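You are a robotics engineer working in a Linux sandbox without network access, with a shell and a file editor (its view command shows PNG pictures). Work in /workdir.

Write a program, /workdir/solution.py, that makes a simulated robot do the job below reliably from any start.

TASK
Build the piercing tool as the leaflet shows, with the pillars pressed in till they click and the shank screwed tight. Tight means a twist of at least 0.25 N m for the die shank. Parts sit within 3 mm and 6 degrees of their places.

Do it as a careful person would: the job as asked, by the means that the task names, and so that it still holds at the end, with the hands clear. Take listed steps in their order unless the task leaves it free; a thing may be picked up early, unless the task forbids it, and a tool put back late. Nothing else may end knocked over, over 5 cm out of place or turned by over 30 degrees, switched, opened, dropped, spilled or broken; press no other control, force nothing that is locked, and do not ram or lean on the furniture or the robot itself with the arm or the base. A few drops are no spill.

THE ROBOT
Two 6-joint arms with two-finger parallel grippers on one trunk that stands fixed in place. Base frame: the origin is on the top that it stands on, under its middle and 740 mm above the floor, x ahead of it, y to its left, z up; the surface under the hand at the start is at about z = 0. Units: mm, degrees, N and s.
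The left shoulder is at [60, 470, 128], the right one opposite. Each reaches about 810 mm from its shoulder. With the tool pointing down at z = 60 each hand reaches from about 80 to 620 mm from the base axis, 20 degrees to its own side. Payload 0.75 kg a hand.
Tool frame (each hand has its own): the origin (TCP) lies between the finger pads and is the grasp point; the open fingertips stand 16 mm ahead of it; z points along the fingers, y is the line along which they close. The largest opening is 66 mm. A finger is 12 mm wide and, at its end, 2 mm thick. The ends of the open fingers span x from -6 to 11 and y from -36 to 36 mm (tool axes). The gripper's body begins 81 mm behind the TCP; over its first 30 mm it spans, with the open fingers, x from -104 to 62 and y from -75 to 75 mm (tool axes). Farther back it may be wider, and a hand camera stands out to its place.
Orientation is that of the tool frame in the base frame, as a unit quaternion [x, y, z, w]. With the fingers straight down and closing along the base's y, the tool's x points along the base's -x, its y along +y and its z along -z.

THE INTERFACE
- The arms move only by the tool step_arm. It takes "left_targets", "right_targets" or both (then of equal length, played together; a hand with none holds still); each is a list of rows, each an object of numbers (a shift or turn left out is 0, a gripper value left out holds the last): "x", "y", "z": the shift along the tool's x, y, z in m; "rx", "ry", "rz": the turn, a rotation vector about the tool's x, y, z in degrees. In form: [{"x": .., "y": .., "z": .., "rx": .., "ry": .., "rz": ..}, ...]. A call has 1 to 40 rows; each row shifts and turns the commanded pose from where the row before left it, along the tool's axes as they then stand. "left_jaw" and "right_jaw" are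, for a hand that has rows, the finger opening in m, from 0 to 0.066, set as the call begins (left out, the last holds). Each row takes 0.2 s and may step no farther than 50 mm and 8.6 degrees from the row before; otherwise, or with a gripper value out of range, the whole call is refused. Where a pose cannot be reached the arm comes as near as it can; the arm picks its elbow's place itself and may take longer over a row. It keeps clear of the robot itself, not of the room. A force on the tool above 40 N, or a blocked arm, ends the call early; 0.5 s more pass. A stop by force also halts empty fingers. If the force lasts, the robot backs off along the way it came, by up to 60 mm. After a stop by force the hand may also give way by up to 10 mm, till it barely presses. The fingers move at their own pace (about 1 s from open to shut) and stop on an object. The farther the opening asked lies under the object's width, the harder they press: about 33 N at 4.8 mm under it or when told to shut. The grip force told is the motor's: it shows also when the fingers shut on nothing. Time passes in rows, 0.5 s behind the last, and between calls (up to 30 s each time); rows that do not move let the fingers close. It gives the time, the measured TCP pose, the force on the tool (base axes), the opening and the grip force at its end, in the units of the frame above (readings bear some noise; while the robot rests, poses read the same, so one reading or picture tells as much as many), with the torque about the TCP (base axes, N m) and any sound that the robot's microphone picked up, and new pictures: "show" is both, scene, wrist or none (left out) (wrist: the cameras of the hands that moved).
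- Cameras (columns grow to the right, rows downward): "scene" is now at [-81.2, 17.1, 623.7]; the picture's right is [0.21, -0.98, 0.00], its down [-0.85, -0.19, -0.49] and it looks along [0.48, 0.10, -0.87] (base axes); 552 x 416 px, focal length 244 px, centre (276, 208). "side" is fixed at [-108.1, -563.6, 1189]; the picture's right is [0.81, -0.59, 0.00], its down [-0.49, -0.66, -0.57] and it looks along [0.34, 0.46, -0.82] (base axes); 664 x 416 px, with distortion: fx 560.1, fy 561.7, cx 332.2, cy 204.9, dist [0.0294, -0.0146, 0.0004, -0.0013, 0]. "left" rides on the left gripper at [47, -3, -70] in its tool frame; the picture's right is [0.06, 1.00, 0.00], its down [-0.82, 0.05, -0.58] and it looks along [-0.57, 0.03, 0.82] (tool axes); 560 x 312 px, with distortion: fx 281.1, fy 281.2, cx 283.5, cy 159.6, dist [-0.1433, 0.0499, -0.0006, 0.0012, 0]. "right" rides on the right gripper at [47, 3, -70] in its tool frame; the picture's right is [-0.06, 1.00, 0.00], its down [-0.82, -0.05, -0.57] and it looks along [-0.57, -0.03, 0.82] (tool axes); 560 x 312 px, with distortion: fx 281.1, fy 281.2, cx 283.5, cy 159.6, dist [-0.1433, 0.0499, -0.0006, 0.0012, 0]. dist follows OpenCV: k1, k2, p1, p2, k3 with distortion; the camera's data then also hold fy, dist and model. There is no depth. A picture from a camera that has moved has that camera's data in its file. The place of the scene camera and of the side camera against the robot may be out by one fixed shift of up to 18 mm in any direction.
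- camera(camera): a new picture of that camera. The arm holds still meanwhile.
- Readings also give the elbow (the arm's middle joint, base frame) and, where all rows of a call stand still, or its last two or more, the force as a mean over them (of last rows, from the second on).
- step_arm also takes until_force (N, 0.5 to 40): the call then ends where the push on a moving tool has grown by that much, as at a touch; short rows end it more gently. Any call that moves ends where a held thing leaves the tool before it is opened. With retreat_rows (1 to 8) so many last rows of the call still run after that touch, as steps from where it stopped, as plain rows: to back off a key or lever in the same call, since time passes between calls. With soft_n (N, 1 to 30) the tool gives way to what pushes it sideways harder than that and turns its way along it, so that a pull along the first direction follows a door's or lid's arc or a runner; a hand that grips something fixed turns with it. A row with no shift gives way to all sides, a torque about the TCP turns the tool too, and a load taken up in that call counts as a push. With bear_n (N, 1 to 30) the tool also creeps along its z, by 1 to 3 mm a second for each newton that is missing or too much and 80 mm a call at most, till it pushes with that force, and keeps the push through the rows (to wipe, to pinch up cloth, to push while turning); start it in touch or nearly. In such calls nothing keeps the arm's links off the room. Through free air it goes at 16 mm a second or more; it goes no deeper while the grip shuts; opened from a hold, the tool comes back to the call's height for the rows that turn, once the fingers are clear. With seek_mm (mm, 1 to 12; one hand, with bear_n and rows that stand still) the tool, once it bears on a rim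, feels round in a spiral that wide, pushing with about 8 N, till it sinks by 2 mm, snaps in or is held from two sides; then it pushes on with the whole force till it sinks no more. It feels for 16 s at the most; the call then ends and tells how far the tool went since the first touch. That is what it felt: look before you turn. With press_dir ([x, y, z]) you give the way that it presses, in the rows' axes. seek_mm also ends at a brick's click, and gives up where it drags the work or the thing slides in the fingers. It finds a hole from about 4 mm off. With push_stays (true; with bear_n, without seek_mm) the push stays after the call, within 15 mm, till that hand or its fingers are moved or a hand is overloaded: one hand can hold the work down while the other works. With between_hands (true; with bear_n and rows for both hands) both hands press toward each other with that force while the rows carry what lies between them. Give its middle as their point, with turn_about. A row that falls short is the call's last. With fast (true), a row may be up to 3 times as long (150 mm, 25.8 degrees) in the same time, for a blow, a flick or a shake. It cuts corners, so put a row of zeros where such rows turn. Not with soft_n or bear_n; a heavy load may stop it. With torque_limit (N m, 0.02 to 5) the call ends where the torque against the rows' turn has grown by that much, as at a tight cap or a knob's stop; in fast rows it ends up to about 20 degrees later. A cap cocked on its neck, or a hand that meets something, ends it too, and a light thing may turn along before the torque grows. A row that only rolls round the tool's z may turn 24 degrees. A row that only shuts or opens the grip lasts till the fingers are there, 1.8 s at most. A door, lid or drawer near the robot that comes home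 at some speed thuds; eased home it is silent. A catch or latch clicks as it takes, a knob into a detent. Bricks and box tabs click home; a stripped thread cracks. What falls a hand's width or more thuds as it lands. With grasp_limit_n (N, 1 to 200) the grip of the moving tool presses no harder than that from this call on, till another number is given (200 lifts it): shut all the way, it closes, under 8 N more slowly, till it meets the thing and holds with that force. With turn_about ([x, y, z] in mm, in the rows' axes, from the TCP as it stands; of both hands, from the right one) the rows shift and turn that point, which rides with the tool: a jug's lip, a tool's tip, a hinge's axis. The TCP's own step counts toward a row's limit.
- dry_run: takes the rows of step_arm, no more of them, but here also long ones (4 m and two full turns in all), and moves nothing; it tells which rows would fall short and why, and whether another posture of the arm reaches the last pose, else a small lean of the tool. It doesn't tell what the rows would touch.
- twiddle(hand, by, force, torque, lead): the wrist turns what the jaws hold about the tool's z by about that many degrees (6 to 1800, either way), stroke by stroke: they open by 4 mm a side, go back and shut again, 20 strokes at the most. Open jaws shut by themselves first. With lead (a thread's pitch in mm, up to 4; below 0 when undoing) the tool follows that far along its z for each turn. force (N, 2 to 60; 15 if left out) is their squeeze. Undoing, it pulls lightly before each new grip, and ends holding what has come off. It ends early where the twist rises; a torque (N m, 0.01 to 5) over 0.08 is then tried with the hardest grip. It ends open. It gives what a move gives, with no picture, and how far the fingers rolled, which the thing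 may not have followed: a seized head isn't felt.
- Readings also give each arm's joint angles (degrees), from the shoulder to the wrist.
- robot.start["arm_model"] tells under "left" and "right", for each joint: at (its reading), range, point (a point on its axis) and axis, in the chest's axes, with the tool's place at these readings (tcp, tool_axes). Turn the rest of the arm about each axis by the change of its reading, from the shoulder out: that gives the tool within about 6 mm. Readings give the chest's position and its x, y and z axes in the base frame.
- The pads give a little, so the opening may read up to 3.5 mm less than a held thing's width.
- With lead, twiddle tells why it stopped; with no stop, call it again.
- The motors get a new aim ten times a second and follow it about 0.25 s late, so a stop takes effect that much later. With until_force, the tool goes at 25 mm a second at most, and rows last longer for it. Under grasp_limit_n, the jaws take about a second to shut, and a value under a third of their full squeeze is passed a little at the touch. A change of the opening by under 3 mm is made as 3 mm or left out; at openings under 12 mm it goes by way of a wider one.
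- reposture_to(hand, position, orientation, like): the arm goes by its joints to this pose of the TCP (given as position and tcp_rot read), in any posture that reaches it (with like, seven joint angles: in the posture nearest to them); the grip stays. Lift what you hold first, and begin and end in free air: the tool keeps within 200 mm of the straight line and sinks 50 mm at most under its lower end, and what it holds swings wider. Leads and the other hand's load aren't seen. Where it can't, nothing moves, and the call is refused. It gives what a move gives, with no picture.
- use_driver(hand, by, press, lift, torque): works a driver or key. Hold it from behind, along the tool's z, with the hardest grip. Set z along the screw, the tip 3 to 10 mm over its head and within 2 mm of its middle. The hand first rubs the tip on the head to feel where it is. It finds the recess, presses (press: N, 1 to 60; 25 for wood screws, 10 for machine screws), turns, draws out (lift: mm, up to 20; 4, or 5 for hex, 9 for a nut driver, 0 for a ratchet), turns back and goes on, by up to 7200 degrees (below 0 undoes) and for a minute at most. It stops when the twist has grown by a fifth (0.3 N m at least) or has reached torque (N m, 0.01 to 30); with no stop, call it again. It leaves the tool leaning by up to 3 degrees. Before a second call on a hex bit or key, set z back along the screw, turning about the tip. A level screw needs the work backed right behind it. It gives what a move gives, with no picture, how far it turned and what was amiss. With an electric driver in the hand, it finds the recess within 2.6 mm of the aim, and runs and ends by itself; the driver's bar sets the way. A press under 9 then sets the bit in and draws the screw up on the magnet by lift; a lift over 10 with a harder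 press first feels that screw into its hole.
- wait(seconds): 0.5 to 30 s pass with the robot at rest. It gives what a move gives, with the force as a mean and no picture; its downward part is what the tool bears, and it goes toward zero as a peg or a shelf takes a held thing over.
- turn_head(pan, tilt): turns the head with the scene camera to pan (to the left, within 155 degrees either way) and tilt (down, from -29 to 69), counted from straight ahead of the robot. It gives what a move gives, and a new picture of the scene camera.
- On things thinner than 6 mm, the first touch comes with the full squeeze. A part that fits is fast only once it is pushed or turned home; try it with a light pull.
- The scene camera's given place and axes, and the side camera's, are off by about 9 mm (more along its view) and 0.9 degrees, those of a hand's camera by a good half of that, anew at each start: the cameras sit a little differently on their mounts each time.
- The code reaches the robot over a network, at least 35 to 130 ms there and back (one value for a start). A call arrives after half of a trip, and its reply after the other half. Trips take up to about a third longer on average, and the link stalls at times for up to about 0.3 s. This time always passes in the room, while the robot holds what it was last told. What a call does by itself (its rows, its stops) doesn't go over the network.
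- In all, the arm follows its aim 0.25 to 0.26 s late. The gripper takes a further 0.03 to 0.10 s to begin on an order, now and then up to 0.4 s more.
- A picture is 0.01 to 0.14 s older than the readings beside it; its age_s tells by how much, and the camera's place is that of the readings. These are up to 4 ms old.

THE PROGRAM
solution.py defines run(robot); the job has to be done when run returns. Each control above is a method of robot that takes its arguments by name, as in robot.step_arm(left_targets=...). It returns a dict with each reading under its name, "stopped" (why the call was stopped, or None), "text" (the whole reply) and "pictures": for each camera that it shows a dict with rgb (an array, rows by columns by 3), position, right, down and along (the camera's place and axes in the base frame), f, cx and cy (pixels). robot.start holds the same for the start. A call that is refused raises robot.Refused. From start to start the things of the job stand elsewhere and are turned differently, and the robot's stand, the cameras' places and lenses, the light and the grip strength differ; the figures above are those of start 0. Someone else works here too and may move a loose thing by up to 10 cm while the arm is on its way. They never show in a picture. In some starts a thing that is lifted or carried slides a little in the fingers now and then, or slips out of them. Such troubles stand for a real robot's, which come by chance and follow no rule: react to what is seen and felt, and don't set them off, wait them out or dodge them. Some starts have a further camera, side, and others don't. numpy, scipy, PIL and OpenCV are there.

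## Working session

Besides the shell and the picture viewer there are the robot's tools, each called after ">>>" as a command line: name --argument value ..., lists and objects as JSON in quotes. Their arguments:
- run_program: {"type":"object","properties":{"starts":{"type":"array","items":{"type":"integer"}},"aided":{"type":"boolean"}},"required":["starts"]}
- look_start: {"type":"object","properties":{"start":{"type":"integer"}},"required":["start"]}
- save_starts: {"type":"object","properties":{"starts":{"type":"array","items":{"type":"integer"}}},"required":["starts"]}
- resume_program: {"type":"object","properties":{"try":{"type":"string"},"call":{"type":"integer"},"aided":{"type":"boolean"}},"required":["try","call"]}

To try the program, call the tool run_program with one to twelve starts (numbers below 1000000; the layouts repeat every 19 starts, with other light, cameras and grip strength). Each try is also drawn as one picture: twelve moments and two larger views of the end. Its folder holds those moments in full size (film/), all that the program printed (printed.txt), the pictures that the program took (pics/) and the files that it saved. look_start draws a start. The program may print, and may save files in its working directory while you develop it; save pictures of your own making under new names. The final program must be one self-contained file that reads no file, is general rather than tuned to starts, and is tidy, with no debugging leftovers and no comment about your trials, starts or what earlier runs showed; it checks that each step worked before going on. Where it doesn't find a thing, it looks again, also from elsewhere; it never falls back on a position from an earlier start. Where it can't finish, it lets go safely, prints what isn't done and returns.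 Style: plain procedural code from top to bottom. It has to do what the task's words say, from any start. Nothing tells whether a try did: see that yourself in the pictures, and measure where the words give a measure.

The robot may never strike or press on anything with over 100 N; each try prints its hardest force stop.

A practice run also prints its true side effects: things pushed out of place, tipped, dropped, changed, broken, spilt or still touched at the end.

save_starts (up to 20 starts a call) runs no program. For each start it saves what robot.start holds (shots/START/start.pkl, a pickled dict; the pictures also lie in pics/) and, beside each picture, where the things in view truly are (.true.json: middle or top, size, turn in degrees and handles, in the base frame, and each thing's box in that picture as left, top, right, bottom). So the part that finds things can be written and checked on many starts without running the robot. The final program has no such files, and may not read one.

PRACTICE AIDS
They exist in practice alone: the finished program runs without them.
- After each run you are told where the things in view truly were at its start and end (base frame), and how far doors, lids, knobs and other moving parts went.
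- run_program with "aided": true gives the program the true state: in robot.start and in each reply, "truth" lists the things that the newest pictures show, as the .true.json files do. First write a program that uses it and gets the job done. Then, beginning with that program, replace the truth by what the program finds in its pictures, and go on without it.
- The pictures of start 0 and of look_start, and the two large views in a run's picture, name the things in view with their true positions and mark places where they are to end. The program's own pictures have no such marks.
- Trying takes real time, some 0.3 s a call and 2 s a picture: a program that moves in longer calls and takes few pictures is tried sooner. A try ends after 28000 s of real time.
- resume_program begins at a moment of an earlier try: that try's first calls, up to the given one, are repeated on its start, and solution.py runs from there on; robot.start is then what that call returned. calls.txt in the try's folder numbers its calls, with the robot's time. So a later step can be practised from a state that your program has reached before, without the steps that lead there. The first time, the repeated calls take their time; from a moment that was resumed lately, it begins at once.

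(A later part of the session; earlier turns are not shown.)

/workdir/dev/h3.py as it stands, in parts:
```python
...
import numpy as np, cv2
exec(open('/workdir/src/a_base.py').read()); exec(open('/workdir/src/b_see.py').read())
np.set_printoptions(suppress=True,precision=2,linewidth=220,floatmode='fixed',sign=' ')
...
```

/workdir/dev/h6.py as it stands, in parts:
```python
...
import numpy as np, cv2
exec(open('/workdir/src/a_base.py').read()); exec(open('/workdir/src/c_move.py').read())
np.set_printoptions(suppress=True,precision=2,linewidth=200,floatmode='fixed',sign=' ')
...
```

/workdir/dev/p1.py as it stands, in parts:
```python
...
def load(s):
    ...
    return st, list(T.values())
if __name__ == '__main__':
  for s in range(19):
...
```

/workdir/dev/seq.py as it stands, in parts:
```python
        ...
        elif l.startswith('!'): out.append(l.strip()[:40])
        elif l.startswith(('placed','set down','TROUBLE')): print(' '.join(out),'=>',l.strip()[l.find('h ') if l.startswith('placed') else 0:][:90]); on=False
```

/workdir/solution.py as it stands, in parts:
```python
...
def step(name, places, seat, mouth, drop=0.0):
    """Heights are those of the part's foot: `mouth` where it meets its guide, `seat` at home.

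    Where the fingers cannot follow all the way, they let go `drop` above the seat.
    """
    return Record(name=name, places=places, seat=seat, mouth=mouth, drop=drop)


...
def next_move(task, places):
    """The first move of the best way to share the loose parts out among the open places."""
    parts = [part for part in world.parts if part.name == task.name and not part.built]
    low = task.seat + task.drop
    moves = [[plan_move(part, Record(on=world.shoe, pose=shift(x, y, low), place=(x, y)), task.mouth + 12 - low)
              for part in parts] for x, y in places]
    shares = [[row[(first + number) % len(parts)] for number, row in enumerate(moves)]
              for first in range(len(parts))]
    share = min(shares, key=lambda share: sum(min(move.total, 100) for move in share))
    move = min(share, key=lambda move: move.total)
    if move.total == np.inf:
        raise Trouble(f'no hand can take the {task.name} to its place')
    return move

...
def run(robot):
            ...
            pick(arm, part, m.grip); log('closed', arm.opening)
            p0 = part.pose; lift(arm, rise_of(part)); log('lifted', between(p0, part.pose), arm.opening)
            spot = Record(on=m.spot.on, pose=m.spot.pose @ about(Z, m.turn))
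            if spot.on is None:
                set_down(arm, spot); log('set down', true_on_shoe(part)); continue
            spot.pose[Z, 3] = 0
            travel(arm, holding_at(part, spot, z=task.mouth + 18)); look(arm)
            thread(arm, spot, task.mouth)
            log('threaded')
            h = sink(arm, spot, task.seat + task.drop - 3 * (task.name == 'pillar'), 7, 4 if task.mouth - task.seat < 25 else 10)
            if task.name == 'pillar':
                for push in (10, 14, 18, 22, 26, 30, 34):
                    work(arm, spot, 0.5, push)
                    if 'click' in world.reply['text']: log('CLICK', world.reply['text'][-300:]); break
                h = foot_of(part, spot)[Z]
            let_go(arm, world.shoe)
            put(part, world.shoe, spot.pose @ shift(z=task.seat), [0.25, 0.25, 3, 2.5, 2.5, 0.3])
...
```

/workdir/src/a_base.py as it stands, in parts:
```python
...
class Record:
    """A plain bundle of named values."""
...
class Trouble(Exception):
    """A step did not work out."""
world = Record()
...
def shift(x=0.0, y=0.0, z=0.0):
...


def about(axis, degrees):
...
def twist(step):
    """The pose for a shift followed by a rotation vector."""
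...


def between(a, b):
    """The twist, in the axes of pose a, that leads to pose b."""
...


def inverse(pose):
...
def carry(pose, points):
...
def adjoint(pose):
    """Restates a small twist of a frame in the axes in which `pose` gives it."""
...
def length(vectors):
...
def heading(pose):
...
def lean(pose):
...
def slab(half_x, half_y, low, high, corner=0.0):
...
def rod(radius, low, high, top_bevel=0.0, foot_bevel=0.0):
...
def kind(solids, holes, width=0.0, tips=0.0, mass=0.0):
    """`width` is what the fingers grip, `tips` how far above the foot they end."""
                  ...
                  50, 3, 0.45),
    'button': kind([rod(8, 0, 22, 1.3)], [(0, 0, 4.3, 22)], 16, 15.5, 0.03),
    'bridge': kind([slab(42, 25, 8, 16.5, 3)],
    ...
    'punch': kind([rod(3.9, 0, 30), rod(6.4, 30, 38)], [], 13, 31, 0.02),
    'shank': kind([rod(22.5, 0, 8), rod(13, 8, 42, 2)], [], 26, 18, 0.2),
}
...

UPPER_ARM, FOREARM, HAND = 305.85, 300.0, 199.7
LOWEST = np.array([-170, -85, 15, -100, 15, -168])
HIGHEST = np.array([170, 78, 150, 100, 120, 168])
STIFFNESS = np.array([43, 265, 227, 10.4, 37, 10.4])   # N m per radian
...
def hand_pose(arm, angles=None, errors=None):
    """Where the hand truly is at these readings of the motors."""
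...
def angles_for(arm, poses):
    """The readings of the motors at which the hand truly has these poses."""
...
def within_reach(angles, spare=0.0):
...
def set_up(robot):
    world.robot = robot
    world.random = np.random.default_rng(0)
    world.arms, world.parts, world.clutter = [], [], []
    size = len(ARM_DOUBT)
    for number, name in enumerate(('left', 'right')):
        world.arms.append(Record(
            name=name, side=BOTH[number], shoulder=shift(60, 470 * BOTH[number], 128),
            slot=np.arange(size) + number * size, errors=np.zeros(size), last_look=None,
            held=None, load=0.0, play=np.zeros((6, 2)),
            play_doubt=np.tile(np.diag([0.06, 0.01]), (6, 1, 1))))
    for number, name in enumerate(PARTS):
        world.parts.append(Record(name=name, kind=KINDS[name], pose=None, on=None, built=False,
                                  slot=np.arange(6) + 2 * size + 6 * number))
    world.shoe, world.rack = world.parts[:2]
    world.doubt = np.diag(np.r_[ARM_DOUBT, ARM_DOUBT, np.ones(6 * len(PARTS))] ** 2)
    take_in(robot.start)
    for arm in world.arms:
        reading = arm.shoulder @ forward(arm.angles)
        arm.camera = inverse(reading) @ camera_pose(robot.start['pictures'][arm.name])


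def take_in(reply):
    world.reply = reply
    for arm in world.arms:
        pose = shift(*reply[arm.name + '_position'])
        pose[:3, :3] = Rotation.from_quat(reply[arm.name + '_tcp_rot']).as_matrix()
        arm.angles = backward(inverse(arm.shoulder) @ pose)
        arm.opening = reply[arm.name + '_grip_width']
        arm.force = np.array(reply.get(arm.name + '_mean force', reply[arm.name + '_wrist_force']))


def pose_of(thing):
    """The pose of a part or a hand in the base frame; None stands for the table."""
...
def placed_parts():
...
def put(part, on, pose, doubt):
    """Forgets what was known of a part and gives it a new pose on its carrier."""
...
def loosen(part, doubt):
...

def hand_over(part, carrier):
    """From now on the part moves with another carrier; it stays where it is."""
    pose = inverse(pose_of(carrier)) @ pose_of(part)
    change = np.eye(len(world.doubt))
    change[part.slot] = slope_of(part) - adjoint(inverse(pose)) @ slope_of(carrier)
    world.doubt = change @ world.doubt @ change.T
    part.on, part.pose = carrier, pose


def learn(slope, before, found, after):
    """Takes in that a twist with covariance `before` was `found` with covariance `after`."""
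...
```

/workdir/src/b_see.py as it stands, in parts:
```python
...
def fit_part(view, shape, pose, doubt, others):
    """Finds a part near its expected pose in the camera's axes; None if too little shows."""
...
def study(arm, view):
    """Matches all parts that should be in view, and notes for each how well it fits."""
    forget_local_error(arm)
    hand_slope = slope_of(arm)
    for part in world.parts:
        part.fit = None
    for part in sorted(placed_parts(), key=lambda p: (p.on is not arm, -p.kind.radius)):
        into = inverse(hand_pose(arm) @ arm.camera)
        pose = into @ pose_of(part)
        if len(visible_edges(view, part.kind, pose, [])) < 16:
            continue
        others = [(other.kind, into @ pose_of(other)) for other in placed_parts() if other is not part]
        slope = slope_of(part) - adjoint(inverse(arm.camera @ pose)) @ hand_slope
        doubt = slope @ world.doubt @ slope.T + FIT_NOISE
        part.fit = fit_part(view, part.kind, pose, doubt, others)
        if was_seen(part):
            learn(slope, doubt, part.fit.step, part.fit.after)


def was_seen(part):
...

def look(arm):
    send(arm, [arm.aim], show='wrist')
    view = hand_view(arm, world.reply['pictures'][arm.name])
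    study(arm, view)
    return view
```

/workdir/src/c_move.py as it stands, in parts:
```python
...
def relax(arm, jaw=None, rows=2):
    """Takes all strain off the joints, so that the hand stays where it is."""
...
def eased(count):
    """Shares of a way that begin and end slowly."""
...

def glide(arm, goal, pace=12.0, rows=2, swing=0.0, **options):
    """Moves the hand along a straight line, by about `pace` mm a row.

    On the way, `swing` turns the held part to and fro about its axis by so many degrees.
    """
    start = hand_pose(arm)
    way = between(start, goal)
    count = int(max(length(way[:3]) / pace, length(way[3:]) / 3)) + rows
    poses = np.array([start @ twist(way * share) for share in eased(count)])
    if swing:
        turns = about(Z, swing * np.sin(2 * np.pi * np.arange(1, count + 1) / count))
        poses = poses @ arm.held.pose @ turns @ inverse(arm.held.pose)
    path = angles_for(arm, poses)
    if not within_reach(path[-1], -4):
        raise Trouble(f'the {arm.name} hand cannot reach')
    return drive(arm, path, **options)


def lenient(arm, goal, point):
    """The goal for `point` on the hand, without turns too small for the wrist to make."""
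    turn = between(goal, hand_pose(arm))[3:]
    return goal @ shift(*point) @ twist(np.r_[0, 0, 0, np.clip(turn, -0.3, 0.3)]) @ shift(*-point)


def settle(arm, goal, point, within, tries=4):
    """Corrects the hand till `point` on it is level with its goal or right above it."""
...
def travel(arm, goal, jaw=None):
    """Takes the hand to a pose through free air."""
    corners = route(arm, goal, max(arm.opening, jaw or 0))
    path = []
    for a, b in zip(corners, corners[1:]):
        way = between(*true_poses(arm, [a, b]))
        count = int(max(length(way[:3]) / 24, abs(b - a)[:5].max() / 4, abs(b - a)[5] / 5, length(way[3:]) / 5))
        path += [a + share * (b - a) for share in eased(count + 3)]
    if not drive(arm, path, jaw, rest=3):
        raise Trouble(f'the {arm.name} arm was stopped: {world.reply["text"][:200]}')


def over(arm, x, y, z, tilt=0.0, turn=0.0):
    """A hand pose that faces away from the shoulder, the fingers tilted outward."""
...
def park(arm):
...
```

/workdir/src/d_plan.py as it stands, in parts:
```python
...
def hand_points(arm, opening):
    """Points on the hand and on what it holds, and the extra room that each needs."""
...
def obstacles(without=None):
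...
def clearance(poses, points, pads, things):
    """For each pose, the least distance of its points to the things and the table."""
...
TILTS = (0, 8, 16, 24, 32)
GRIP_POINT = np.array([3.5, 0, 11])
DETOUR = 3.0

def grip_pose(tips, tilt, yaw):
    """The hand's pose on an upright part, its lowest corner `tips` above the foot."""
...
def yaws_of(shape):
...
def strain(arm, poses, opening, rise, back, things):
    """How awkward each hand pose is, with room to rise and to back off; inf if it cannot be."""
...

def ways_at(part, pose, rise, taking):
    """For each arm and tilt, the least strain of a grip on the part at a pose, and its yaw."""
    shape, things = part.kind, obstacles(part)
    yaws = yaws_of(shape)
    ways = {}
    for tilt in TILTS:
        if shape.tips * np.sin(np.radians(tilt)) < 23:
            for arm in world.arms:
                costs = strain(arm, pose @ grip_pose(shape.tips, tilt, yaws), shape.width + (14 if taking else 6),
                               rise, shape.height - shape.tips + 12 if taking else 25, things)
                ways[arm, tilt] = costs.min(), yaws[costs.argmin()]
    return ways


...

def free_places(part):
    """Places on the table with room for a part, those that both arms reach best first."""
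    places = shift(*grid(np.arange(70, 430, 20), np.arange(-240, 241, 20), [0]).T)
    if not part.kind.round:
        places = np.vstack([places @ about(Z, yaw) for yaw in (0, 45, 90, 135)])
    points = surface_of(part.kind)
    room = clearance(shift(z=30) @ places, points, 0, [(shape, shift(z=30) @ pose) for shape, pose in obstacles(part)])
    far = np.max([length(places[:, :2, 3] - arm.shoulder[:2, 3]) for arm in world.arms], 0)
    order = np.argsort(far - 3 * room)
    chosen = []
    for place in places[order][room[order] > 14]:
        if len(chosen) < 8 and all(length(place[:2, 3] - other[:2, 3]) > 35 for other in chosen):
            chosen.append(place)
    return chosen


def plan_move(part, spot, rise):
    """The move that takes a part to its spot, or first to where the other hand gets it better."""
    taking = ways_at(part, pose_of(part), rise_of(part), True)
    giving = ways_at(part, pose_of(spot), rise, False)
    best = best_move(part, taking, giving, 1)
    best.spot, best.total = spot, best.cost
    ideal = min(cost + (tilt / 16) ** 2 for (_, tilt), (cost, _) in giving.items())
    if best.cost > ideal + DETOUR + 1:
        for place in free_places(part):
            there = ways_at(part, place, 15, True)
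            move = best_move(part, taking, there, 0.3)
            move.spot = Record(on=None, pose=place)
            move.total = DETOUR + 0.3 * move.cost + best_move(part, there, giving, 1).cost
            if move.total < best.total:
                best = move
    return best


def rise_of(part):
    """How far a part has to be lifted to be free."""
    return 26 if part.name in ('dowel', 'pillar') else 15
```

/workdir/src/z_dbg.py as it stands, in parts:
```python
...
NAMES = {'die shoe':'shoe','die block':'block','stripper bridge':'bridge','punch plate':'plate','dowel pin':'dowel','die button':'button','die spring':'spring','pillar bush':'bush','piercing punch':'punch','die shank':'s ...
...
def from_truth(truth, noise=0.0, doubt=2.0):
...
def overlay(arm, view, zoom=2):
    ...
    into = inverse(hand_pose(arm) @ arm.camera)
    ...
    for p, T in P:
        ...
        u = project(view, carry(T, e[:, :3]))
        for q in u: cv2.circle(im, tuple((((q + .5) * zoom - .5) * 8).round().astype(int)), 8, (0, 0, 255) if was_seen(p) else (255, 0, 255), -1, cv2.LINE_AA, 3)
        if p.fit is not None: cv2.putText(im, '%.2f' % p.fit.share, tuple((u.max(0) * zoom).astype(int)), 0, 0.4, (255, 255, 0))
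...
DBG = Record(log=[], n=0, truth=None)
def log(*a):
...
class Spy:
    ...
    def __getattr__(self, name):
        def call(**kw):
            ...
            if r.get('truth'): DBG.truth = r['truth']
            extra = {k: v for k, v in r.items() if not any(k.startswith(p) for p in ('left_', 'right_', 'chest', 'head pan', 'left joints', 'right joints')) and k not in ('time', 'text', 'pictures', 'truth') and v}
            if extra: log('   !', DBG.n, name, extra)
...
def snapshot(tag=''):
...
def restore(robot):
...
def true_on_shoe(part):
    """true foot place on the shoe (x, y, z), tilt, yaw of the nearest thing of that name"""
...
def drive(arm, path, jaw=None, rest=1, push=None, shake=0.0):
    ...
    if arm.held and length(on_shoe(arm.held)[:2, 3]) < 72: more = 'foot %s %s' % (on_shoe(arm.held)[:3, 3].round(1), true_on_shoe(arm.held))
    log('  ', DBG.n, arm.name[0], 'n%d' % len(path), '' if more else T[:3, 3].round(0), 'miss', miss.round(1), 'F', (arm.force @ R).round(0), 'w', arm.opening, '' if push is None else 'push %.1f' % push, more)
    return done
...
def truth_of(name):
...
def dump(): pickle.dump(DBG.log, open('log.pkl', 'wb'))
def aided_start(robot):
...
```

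View /workdir/v/a.png

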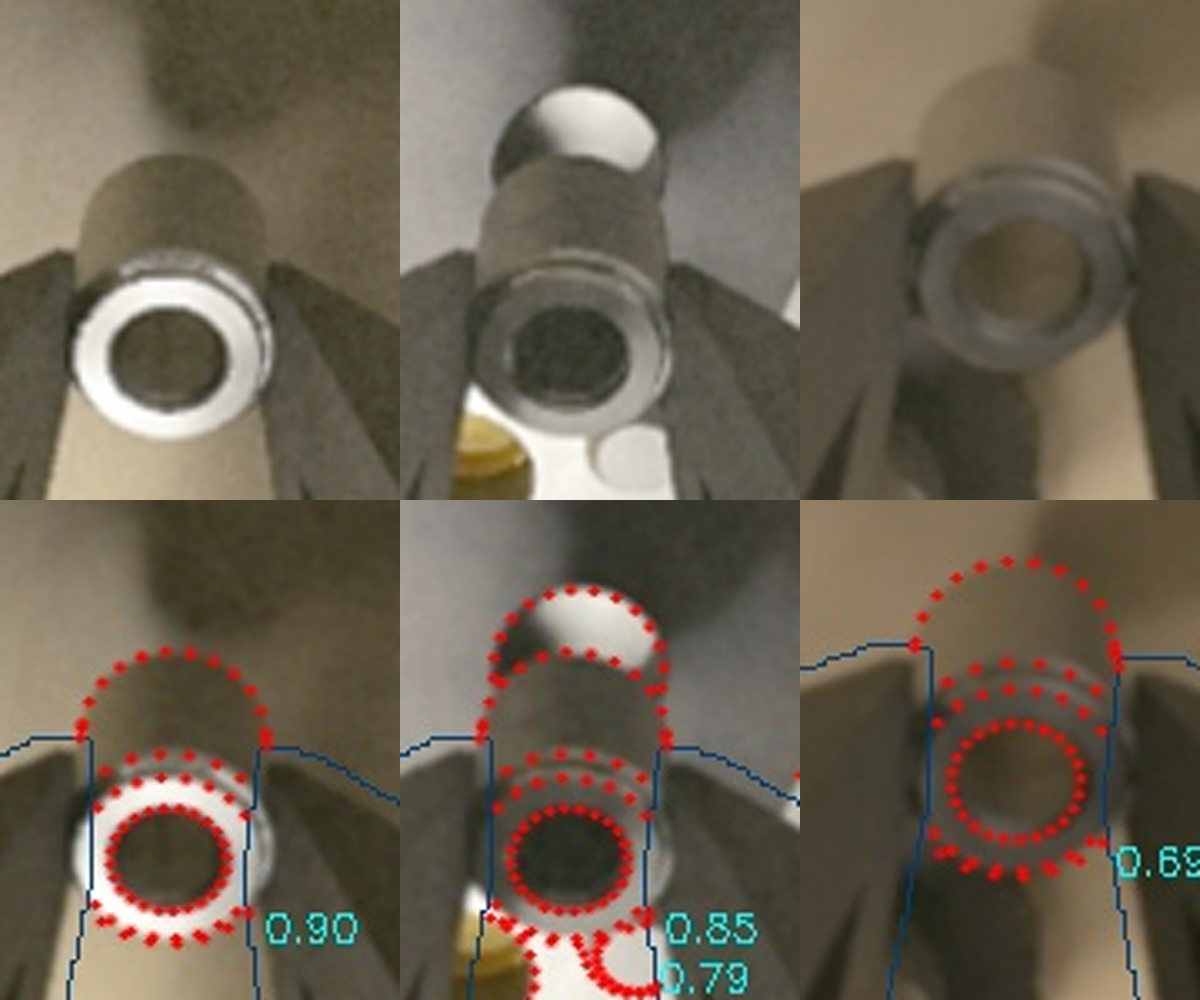

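```bash
cd /workdir; python - <<'EOF'
p='src/a_base.py'; s=open(p).read()
s=s.replace("'button': kind([rod(8, 0, 22, 1.3)]","'button': kind([rod(8, 0, 22, 1.3, 1.3)]")
s=s.replace("'shank': kind([rod(22.5, 0, 8), rod(13, 8, 42, 2)], [], 26, 18, 0.2)","'shank': kind([rod(22.5, 0, 8), rod(13, 8, 42, 2)], [], 45, 1.5, 0.2)")
s=s.replace("    world.arms, world.parts, world.clutter = [], [], []\n","    world.arms, world.parts, world.clutter, world.sounds = [], [], [], []\n")
s=s.replace("    world.reply = reply\n","    world.reply = reply\n    world.sounds += reply.get('heard', '').replace(',', ' ').split()\n")
s=s.replace("pose=None, on=None, built=False,","pose=None, on=None, place=None,")
s=s.replace("""        arm.force = np.array(reply.get(arm.name + '_mean force', reply[arm.name + '_wrist_force']))
""","""        arm.force = np.array(reply.get(arm.name + '_mean force', reply[arm.name + '_wrist_force']))
        arm.torque = np.array(reply[arm.name + '_moment'])
""")
s=s.replace('''def hand_over(part, carrier):''','''def lay(part, pose, doubt):
    """Notes that a part stands upright on the table."""
    put(part, None, shift(*pose[:2, 3]) @ about(Z, heading(pose)),
        [doubt, doubt, 0.05, 0.03, 0.03, 0.1 if part.kind.round else doubt])


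def slip_spread(part, pivot, slide):
    """The covariance of a held part that turns between the pads and slides down along them."""
    turns = (adjoint(inverse(part.pose) @ shift(*GRIP_POINT))
             * [slide / 4, 0.05, slide / 4, pivot / 6, pivot, pivot / 6])
    return turns @ turns.T + np.diag([0, 0, slide ** 2, 0, 0, 0])


def may_have_slipped(part, pivot, slide):
    world.doubt[np.ix_(part.slot, part.slot)] += slip_spread(part, pivot, slide)


def hand_over(part, carrier):''')
s=s.replace("UPPER_ARM, FOREARM, HAND = 305.85, 300.0, 199.7\n","UPPER_ARM, FOREARM, HAND = 305.85, 300.0, 199.7\nGRIP_POINT = np.array([3.5, 0, 11])\n")
open(p,'w').write(s)

p='src/b_see.py'; s=open(p).read()
old=s[s.index("        part.fit = fit_part(view, part.kind, pose, doubt, others)"):s.index("def look(arm):")]
new='''        if part is arm.held:
            wide = fit_part(view, part.kind, pose, doubt + slip_spread(part, 7, 3), others)
            if is_good(wide) and wide.step @ np.linalg.solve(doubt + wide.after, wide.step) > 3.5 ** 2:
                may_have_slipped(part, 7, 3)
                doubt = doubt + slip_spread(part, 7, 3)
        part.fit = fit_part(view, part.kind, pose, doubt, others)
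        if is_good(part.fit):
            learn(slope, doubt, part.fit.step, part.fit.after)


def is_good(fit):
    return fit is not None and fit.share > 0.42 and fit.surprise < 6


'''
s=s.replace(old,new); open(p,'w').write(s)

p='src/c_move.py'; s=open(p).read()
old=s[s.index("def glide("):s.index("def lenient(")]
new='''def glide(arm, goal, pace=12.0, rows=2, **options):
    """Moves the hand, or the foot of what it holds, along a line by about `pace` mm a row."""
    centre = np.eye(4) if arm.held is None else arm.held.pose
    start = hand_pose(arm) @ centre
    way = between(start, goal @ centre)
    count = int(max(length(way[:3]) / pace, length(way[3:]) / 4.5)) + rows
    path = angles_for(arm, np.array([start @ twist(way * share) for share in eased(count)]) @ inverse(centre))
    if not within_reach(path[-1], -4):
        raise Trouble(f'the {arm.name} hand cannot reach')
    return drive(arm, path, **options)


'''
s=s.replace(old,new)
s=s.replace("""        raise Trouble(f'the {arm.name} arm was stopped: {world.reply["text"][:200]}')""","""        raise Trouble(f'the {arm.name} arm was stopped on its way')""")
open(p,'w').write(s)

p='src/d_plan.py'; s=open(p).read()
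s=s.replace("GRIP_POINT = np.array([3.5, 0, 11])\n","")
old=s[s.index("def ways_at("):s.index("def free_places(")]
new='''def strains(part, pose, tips, opening, rise, back):
    """For each arm and tilt, the strain of each yaw of a grip on the part at a pose."""
    things, yaws = obstacles(part), yaws_of(part.kind)
    return {(arm, tilt): strain(arm, pose @ grip_pose(tips, tilt, yaws), opening, rise, back, things)
            for arm in world.arms for tilt in TILTS}


def ways_to_take(part, pose, rise):
    """For each arm and tilt, the least strain of taking the part, and the yaw for it."""
    shape = part.kind
    table = strains(part, pose, shape.tips, min(66, shape.width + 14), rise, shape.height - shape.tips + 12)
    return {way: (costs.min(), yaws_of(shape)[costs.argmin()], 0) for way, costs in table.items()}


def ways_to_fit(part, pose, rise):
    """Likewise for fitting it; a round part needs room to swing by 45 degrees as well."""
    shape, ways = part.kind, {}
    for way, costs in strains(part, pose, shape.tips, shape.width + 6, rise, 25).items():
        swing = 45 if shape.round else 0
        spans = np.mean([np.roll(costs, -step) for step in range(1 + swing // 15)], 0)
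        ways[way] = spans.min(), yaws_of(shape)[spans.argmin()], swing
    return ways


def best_move(part, taking, giving, toll):
    """The best way to take a part and put it elsewhere; `toll` weighs the hand's tilt."""
    costs = {way: taking[way][0] + giving[way][0] + toll * (way[1] / 16) ** 2 for way in taking}
    arm, tilt = way = min(costs, key=costs.get)
    (_, yaw, _), (_, new_yaw, swing) = taking[way], giving[way]
    return Record(part=part, arm=arm, grip=grip_pose(part.kind.tips, tilt, yaw), turn=new_yaw - yaw,
                  swing=swing, cost=costs[way], tilt=tilt)


'''
s=s.replace(old,new)
old=s[s.index("def plan_move("):]
new='''def plan_move(part, spot, rise):
    """The move that takes a part to its spot, or first to where the other hand gets it better."""
    taking = ways_to_take(part, pose_of(part), rise_of(part))
    giving = ways_to_fit(part, pose_of(spot), rise)
    best = best_move(part, taking, giving, 1)
    best.spot, best.total = spot, best.cost
    ideal = min(way[0] + (tilt / 16) ** 2 for (_, tilt), way in giving.items())
    if best.cost > ideal + DETOUR + 1:
        for place in free_places(part):
            there = ways_to_take(part, place, 15)
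            move = best_move(part, taking, there, 0.3)
            move.spot = Record(on=None, pose=place)
            move.total = DETOUR + 0.3 * move.cost + best_move(part, there, giving, 1).cost
            if move.total < best.total:
                best = move
    return best


def rise_of(part):
    """How far a part has to be lifted to be free."""
    return 26 if part.name in ('dowel', 'pillar') else 15


def view_pose(arm, point, turn):
    """A free pose from which the hand's camera sees a point at a slant, or None."""
    points, pads = hand_points(arm, 66)
    things = obstacles()
    for ahead in (45, 70, 100, 130):
        for tilt in (8, 20, 32):
            pose = over(arm, *point, tilt, turn) @ shift(x=0.84 * ahead + 12, z=-ahead)
            if (within_reach(angles_for(arm, pose), 6)
                    and clearance(pose[None], points, pads, things)[0] > 15):
                return pose
    return None
'''
s=s.replace(old,new); open(p,'w').write(s)

p='src/z_dbg.py'; s=open(p).read()
s=s.replace("was_seen(p)","is_good(p.fit)").replace("and k not in ('time', 'text', 'pictures', 'truth')","and k not in ('time', 'text', 'pictures', 'truth', 'stops so far') and not k.startswith('stopped in')")
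s=s.replace("'w', arm.opening,","'Mz %.2f' % arm.torque[Z] if getattr(DBG, 'tag', '') == 'shank' else '', 'w', arm.opening,")
open(p,'w').write(s)
EOF
cat > src/e_hands.py <<'EOF'


# ---------------------------------------------------------------- taking and leaving a part

def lose(part):
    for arm in world.arms:
        if arm.held is part:
            arm.held, arm.load = None, 0.0
    part.last_seen, part.pose, part.on, part.place = pose_of(part)[:3, 3], None, None, None
    raise Trouble(f'the {part.name} is not where it was')


def look_at(arm, part):
    look(arm)
    if not is_good(part.fit):
        lose(part)


def check_grip(arm):
    if not -4.5 < arm.opening - arm.held.kind.width < 2.5:
        lose(arm.held)


def look_in_hand(arm):
    look(arm)
    check_grip(arm)


def close_on(arm, part, goal):
    """Shuts the fingers on a part once the hand is at the goal."""
    glide(arm, lenient(arm, goal, GRIP_POINT), 2)
    settle(arm, goal, GRIP_POINT, 1.0)
    relax(arm, 0, 4)
    hand_over(part, arm)
    arm.held = part
    loosen(part, [0.7, 0.7, 0.3, 1, 1, 0.1 if part.kind.round else 1])
    check_grip(arm)


def pick(arm, part, grip):
    shape = part.kind
    for gap in (45, 14):
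        goal = pose_of(part) @ grip @ shift(z=shape.tips - shape.height - gap)
        if within_reach(angles_for(arm, goal), 2) or gap == 14:
            travel(arm, goal, min(66, shape.width + (40 if gap > 14 else 14)))
            look_at(arm, part)
    glide(arm, pose_of(part) @ grip @ shift(z=-6), 6)
    look_at(arm, part)
    close_on(arm, part, pose_of(part) @ grip)


def lift(arm, rise):
    arm.load = arm.held.kind.mass
    glide(arm, shift(z=rise) @ hand_pose(arm), 5, push=-1)
    may_have_slipped(arm.held, 1, 0.3)
    look_in_hand(arm)


def foot_of(part, spot):
    return (inverse(pose_of(spot)) @ pose_of(part))[:3, 3]


def holding_at(part, spot, x=0.0, y=0.0, z=0.0):
    """The hand's pose with the held part upright and its foot at this point from the spot."""
    return pose_of(spot) @ shift(x, y, z) @ inverse(part.pose)


def move_foot(arm, spot, x, y, z, pace=2, **options):
    part = arm.held
    glide(arm, lenient(arm, holding_at(part, spot, x, y, z), part.pose[:3, 3]), pace, **options)
    check_grip(arm)


def let_go(arm, carrier):
    part = arm.held
    hand_over(part, carrier)
    arm.held, arm.load = None, 0.0
    relax(arm, min(66, part.kind.width + 9), 4)


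def back_off(arm, part):
    glide(arm, hand_pose(arm) @ shift(z=min(-25, part.kind.tips - part.kind.height - 12)), 8)


def set_down(arm, spot):
    """Stands the held part on the table."""
    part = arm.held
    travel(arm, holding_at(part, spot, z=14))
    look_in_hand(arm)
    move_foot(arm, spot, 0, 0, 4)
    for push in (0, 0.5, 1, 1.5, 2):
        foot = foot_of(part, spot)
        if foot[Z] > 0.5:
            move_foot(arm, spot, *foot[:2], -0.5, push=push)
    let_go(arm, None)
    lay(part, pose_of(part), 1.5)
    back_off(arm, part)
    look_at(arm, part)


# ---------------------------------------------------------------- fitting a part

# Ever greater efforts on a part that binds: the push, and whether to twist or rock it too.
EFFORTS = [(1, False), (2.5, False), (2.5, True), (4, False), (4, True), (6, True), (8, True)]
HOPS = [(0, 0)] * 4 + [(np.cos(angle), np.sin(angle)) for angle in np.arange(5) * 4 * np.pi / 5]


def swing(spot):
    """Turns a spot to the other of its two headings."""
    spot.pose, spot.swing = spot.pose @ about(Z, spot.swing), -spot.swing


def work(arm, spot, way, push):
    """Moves the held part along its guide. Returns how far it went down."""
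    part = arm.held
    foot = foot_of(part, spot)
    rock = abs(push) > 1 and not part.kind.round
    move_foot(arm, spot, *foot[:2] - np.clip(foot[:2], -1.2, 1.2), foot[Z] - way, 3,
              rows=10 if rock else 2, push=push, shake=0.8 * rock)
    return foot[Z] - foot_of(part, spot)[Z]


def sink(arm, spot, depth, efforts, stride):
    """Works the held part down to a height with so many of the efforts. Returns the height reached."""
    effort = 0
    for _ in range(40):
        left = foot_of(arm.held, spot)[Z] - depth
        if left < 0.7 or effort >= (min(efforts, 3) if left < 2 else efforts):
            break
        push, turning = EFFORTS[effort]
        if turning:
            swing(spot)
        way = min(1.5 if effort else stride, left)
        gained = work(arm, spot, way, push)
        if gained > 0.6 * way + push / 3 - 0.4:
            effort = 0
        elif effort or gained < 0.5:
            effort += 1
        if turning:
            may_have_slipped(arm.held, 1.5, 0.5)
            look_in_hand(arm)
    return foot_of(arm.held, spot)[Z]


def draw_up(arm, spot, height):
    for pull in (1, 2, 4, 7):
        left = height - foot_of(arm.held, spot)[Z]
        if left > 0:
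            work(arm, spot, -min(left + 1, 8), -pull)


def thread(arm, spot, mouth, depth):
    """Sets the held part that deep into a guide; where it lands on the rim, it hops and tries again."""
    part = arm.held
    for hop in HOPS:
        move_foot(arm, spot, *hop, mouth + 8, 4)
        look_in_hand(arm)
        move_foot(arm, spot, *hop, mouth + 4)
        settle(arm, holding_at(part, spot, *hop, mouth + 4), part.pose[:3, 3], 0.7, 2)
        move_foot(arm, spot, *hop, mouth - 1, push=0)
        if sink(arm, spot, mouth - depth - 2, 1 if part.kind.round else 2, 2.5) < mouth - 0.9:
            sink(arm, spot, mouth - depth - 2, 5, 2.5)
        may_have_slipped(part, 1.5, 0.3)
        look_in_hand(arm)
        if foot_of(part, spot)[Z] < mouth - depth and lean(pose_of(part)) < 7:
            return
        draw_up(arm, spot, mouth + 2)
        swing(spot)
    raise Trouble(f'the {part.name} does not go on')


def lower(arm, spot, seat):
    """Lowers a threaded part to its seat; where it catches, it comes up a little and tries again."""
    part = arm.held
    for hop in HOPS:
        stride = 10 if foot_of(part, spot)[Z] > seat + 20 else 4
        height = sink(arm, spot, seat, 7, stride)
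        if height < seat + 2:
            return
        draw_up(arm, spot, height + 2.5)
        may_have_slipped(part, 1.5, 0.5)
        look_in_hand(arm)
        move_foot(arm, spot, *hop, height + 2)
    raise Trouble(f'the {part.name} does not go home')


def inspect(arm, part):
    """Looks at a part from two sides. Returns whether it was seen."""
    seen = 0
    for turn in (45, -45, 0, 90, -90):
        goal = view_pose(arm, carry(pose_of(part), [(0, 0, 0.7 * part.kind.height)])[0], turn)
        if goal is not None and seen < 2:
            travel(arm, goal, 66)
            look(arm)
            seen += is_good(part.fit)
    return seen > 0


def press(part):
    """Presses on top of a part with shut fingers, ever harder, till it clicks."""
    top = part.kind.height
    table = strains(part, pose_of(part), top, 0, 20, 0)
    arm, tilt = min(table, key=lambda way: table[way].min() + (way[1] / 16) ** 2)
    yaw = yaws_of(part.kind)[table[arm, tilt].argmin()]
    grip = about(Z, yaw) @ shift(x=3 * (tilt > 0)) @ grip_pose(top, tilt, 0)
    make_room(arm)
    travel(arm, shift(z=18) @ pose_of(part) @ grip, 30)
    look(arm)
    glide(arm, shift(z=5) @ pose_of(part) @ grip, 4, jaw=0)
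    settle(arm, shift(z=5) @ pose_of(part) @ grip, GRIP_POINT, 1.0)
    world.sounds.clear()
    for push in (1, 5, 10, 14, 18, 22, 26, 30, 34):
        goal = lenient(arm, shift(z=-0.5) @ pose_of(part) @ grip, GRIP_POINT)
        if not glide(arm, goal, 2, rows=4, push=push) or world.sounds:
            break
    relax(arm)
    glide(arm, shift(z=15) @ hand_pose(arm), 5)
    return 'snap' in world.sounds


def make_room(arm):
    for other in world.arms:
        if other is not arm:
            park(other)


# ---------------------------------------------------------------- screwing

def plan_strokes(part, axis):
    """The arm, the tilt and the run of yaws, clockwise, with which a hand can turn the part best."""
    best = (-np.inf,)
    table = strains(part, axis, part.kind.tips, part.kind.width + 10, 16, 0)
    for (arm, tilt), costs in table.items():
        spins = angles_for(arm, axis @ grip_pose(part.kind.tips, tilt, yaws_of(part.kind)))[:, 5]
        for first in range(24):
            count = 0
            while (count < 17 and costs[(first - count) % 24] < 4
                   and (count == 0 or abs(spins[(first - count) % 24] - spins[(first - count + 1) % 24]) < 60)):
                count += 1
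            score = count - tilt / 2 - np.mean([costs[(first - n) % 24] for n in range(max(count, 1))])
            if count > 3 and score > best[0]:
                best = score, arm, tilt, 15.0 * first, 15.0 * (first - count + 1)
    if len(best) == 1:
        raise Trouble(f'no hand can turn the {part.name}')
    return best[1:]


def orbit(arm, axis, height, tilt, start, end, **options):
    """Swings the hand round a vertical axis from one yaw to another."""
    count = int(abs(end - start) / 7) + 1
    yaws = np.linspace(start, end, count + 1)[1:]
    return drive(arm, angles_for(arm, axis @ grip_pose(height, tilt, yaws)), **options)


def screw(part, plate):
    """Screws the shank down stroke by stroke till the twist has risen."""
    shape = part.kind
    arm, tilt, start, end = plan_strokes(part, pose_of(plate) @ shift(z=20))
    make_room(arm)
    pick(arm, part, inverse(pose_of(part)) @ pose_of(plate) @ shift(z=foot_of(part, plate)[Z])
         @ grip_pose(shape.tips, tilt, start))
    for _ in range(int(5400 / (start - end))):
        height = foot_of(part, plate)[Z]
        orbit(arm, pose_of(plate), height + shape.tips - 1.5 * (start - end) / 720, tilt, start, end, push=2)
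        torque, height = arm.torque[Z], foot_of(part, plate)[Z]
        let_go(arm, plate)
        put(part, plate, shift(z=height), [0.4, 0.4, 1, 1, 1, 0.1])
        look(arm)
        log('stroke', tilt, start - end, 'Mz', torque, 'h %.1f %.1f' % (height, foot_of(part, plate)[Z]), truth_of('shank'), truth_of('plate'))
        if torque > 0.3:
            return
        height = foot_of(part, plate)[Z]
        orbit(arm, pose_of(plate), height + shape.tips + 1, tilt, end, start)
        close_on(arm, part, pose_of(plate) @ grip_pose(height + shape.tips, tilt, start))
    let_go(arm, plate)
    raise Trouble('the shank does not get tight')
EOF
cat > src/f_job.py <<'EOF'


# ---------------------------------------------------------------- the job

def step(name, places, guide, seat, mouth, clear=0.0, drop=0.0):
    """Heights are those of the part's foot: `mouth` where it meets its guide, `seat` at home.

    `clear` is the height of anything taller that it has to pass. Where the fingers cannot
    follow all the way, they let go `drop` above the seat.
    """
    return Record(name=name, places=places, guide=guide, seat=seat, mouth=mouth,
                  clear=max(clear, mouth), drop=drop)


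def twins(x, y):
    return [(x, y), (-x, -y)]


STEPS = [step('dowel', twins(32, 12), 'shoe', 10, 24),
         step('block', [(0, 0)], 'shoe', 24, 60),
         step('button', twins(15, 0), 'block', 24, 40, drop=2),
         step('bridge', [(0, 0)], 'shoe', 40, 52),
         step('pillar', twins(64, 0), 'shoe', 4, 24, drop=1.5),
         step('spring', twins(64, 0), 'shoe', 24, 104),
         step('bush', twins(64, 0), 'shoe', 64, 104),
         step('plate', [(0, 0)], 'shoe', 68.2, 87, clear=104),
         step('punch', twins(15, 0), 'plate', 50.2, 80.2, drop=1),
         step('shank', [(0, 0)], 'plate', 88.2, 102.2)]


def named(name):
    return [part for part in world.parts if part.name == name]


def spot_for(task, place):
    """The frame at table level under a place of the tool, which rides with the part that guides."""
    guide = named(task.guide)[0]
    where = inverse(pose_of(world.shoe)) @ pose_of(guide)
    pose = shift(*carry(where @ about(Z, 180 * (where[X, X] < 0)), [(*place, 0)])[0, :2])
    return Record(on=guide, pose=inverse(where) @ pose, place=place)


def next_move(task, places):
    """The first move of the best way to share the loose parts out among the open places."""
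    parts = [part for part in named(task.name) if part.place is None]
    low = task.seat + task.drop
    moves = [[plan_move(part, Record(on=spot_for(task, place), pose=shift(z=low)), task.clear + 12 - low)
              for part in parts] for place in places]
    shares = [[row[(first + number) % len(parts)] for number, row in enumerate(moves)]
              for first in range(len(parts))]
    share = min(shares, key=lambda share: sum(min(move.total, 100) for move in share))
    move = min(share, key=lambda move: move.total)
    if move.total == np.inf:
        raise Trouble(f'no hand can take the {task.name} to its place')
    return move


def advance(task, places):
    """Takes one part a step nearer to one of the open places."""
    move = next_move(task, places)
    arm, part = move.arm, move.part
    log('====', task.name, arm.name, move.tilt, '%.1f' % move.cost, 'relay' if move.spot.on is None else '', 't', world.reply['time'])
    make_room(arm)
    pick(arm, part, move.grip)
    log('closed', arm.opening)
    lift(arm, rise_of(part))
    if move.spot.on is None:
        set_down(arm, Record(on=None, pose=move.spot.pose @ about(Z, move.turn)))
        log('set down', true_on_shoe(part))
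        return
    home = move.spot.on
    spot = Record(on=home, pose=about(Z, move.turn), swing=move.swing)
    travel(arm, holding_at(part, spot, z=task.clear + 14))
    look_in_hand(arm)
    world.sounds.clear()
    if part.name == 'shank':
        move_foot(arm, spot, 0, 0, task.mouth + 6, 4)
        look_in_hand(arm)
        move_foot(arm, spot, 0, 0, task.mouth + 4)
        settle(arm, holding_at(part, spot, z=task.mouth + 4), part.pose[:3, 3], 0.7, 2)
        move_foot(arm, spot, 0, 0, task.mouth - 1, push=0)
        sink(arm, spot, task.seat, 4, 2.5)
    else:
        thread(arm, spot, task.mouth, 4)
        log('threaded')
        lower(arm, spot, task.seat + task.drop)
    h = foot_of(part, spot)[Z]
    let_go(arm, home.on)
    put(part, home.on, home.pose @ spot.pose @ shift(z=h - task.drop / 2), [0.4, 0.4, 2.5, 2.5, 2.5, 0.5])
    back_off(arm, part)
    inspect(arm, part)
    log('placed', part.name, 'tilt', move.tilt, 'h %.1f' % h, foot_of(part, home), true_on_shoe(part))
    if part.name == 'pillar' and 'snap' not in world.sounds:
        log('PRESS', press(part))
        loosen(part, [0.2, 0.2, 1.5, 1, 1, 0])
    if part.name == 'shank':
        snapshot('screw')
        screw(part, home.on)
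        back_off(arm, part)
    part.place = home.place
EOF
cat > src/t1.py <<'EOF'
def truth_poses2(truth): return [(NAMES[t['name']], shift(*t['centre'][:2], t['foot_top_z'][0]) @ about(Z, t['yaw'])) for t in truth]
def cheat(part):
    for arm in world.arms: park(arm)
    take_in(world.robot.step_arm(left_targets=[{}], show='scene'))
    T = [T for n, T in truth_poses2(DBG.truth) if n == part.name and all(length(T[:3, 3] - pose_of(o)[:3, 3]) > 10 for o in placed_parts() if o.name == n)]
    log('CHEAT', part.name, truth_of(part.name)); lay(part, min(T, key=lambda T: length(T[:3, 3] - part.last_seen)), 2)
def run(robot):
    try:
        if not restore(robot): aided_start(robot); world.step = 0; world.troubles = 0
        while world.step < len(STEPS):
            task = STEPS[world.step]
            places = [p for p in task.places if all(q.place != p for q in named(task.name))]
            if not places: world.step += 1; continue
            snapshot(task.name); DBG.tag = task.name
            try: advance(task, places)
            except Trouble as e:
                log('TROUBLE', e); print('TROUBLE', DBG.n, e); world.troubles += 1
                if world.troubles > 2 or any(a.held for a in world.arms): break
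                for a in world.arms:
                    if hand_pose(a)[Z, 3] < 150: glide(a, hand_pose(a) @ shift(z=-40))
                for p in world.parts:
                    if p.pose is None: cheat(p)
        else:
            for arm in world.arms: park(arm)
        snapshot('end')
    finally:
        dump()
EOF
dev/build.sh a_base b_see c_move d_plan e_hands f_job z_dbg t1
cat > dev/p2.py <<'EOF'
exec(open('/workdir/dev/p1.py').read().split("if __name__")[0]); exec(open('/workdir/src/f_job.py').read())
for s in map(int, sys.argv[1:]):
    st, T = load(s); t0 = time.time()
    set_up(Record(start=st)); from_truth(T)
    R = world.rack.pose
    world.clutter = [(kind([rod(45, 0, 60), rod(28, 60, 300)], []), shift(-5, 0)),
                     (kind([slab(50, 900, 0, 400)], []), shift(R[X, 3] + 235, 0) @ about(Y, 15) @ shift(z=-20)),
                     (kind([slab(70, 250, 0, 100)], []), R @ shift(30, -420))]
    out = []
    for task in STEPS:
        places = list(task.places)
        for k in range(6):
            if not places: break
            try: m = next_move(task, places)
            except Trouble: out.append('**' + task.name); m = None; p = [p for p in named(task.name) if not p.place][0]; p.place = places.pop(); put(p, world.shoe, shift(*p.place, task.seat), np.ones(6)); continue
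            out.append('%s%s%d%s' % (task.name[:3], m.arm.name[0].upper(), m.tilt, '' if m.cost < 4 else '(%.0f)' % m.cost) + ('>' if m.spot.on is None else ''))
            if m.spot.on is None: put(m.part, None, m.spot.pose, np.ones(6))
            else: m.part.place = m.spot.on.place; put(m.part, world.shoe, shift(*m.part.place, task.seat), np.ones(6)); places.remove(m.part.place)
    a, *r = plan_strokes(named('shank')[0], pose_of(named('plate')[0]) @ shift(z=20))
    print(s, ' '.join(out), a.name, r[0], r[1] - r[2], '%.0fs' % (time.time() - t0), flush=True)
EOF
(python dev/p2.py 0 1 2 3 4 5 6 7 8 9 > /tmp/a.txt 2>&1 &) ; python dev/p2.py 10 11 12 13 14 15 16 17 18 > /tmp/b.txt 2>&1; sleep 60; cat /tmp/a.txt /tmp/b.txt | sed 's/ [a-z]\{3\}[LR][08]\b//g'
```

```text
0 dowL16> pilL24 busL16 plaR24(5) punR24(4) punL24(4)(5) left 0 240.0 32s
1 pilR16> busR16 punR16 punL16 left 0 240.0 32s
2 butR16 pilR24 punR16> punL16 left 0 240.0 31s
3 punL16 punL16 left 0 240.0 12s
4 dowR24> busL16 punL16 punR24 left 0 240.0 19s
5 pilR16> busR24 punL16 punR16 left 0 240.0 30s
6>>>>> punL16 punL16(5) left 0 240.0 78s
7 dowR16 dowR24 butL24(5)>>> sprR16 busL16 punL16 punR32(9) left 0 240.0 43s
8 dowR16 dowL24> busR16 punL16 punR32(7) left 0 240.0 29s
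9 dowR16 bloL16(6) briL16 pilR16 sprL16 **spring busL24 plaR16 punR16 **punch shaL16(5) right 8 150.0 15s
10 dowR24> busR24 punR16 punL16 left 0 240.0 34s
11 dowL16 butL24(5) pilR16 pilL16 busR16 busR16> punL16 **punch left 0 240.0 29s
12 dowR16 pilR24 punR16> punL16 left 0 240.0 23s
13 dowR24>>> punR16 punL24(4) left 0 240.0 39s
14> briL24(5) sprL16> punR16 punL32(6) shaR24(5) right 0 240.0 30s
15 pilR16> punL16 punR16 left 0 240.0 30s
16 dowR16> busL16 punR16> punL16 left 0 240.0 32s
17 dowR24>> punR16 punL16 left 0 240.0 42s
18 dowR16> butR24>(4)>> sprR16 plaL24(4) punL16 punR32(8) left 0 240.0 66s
```

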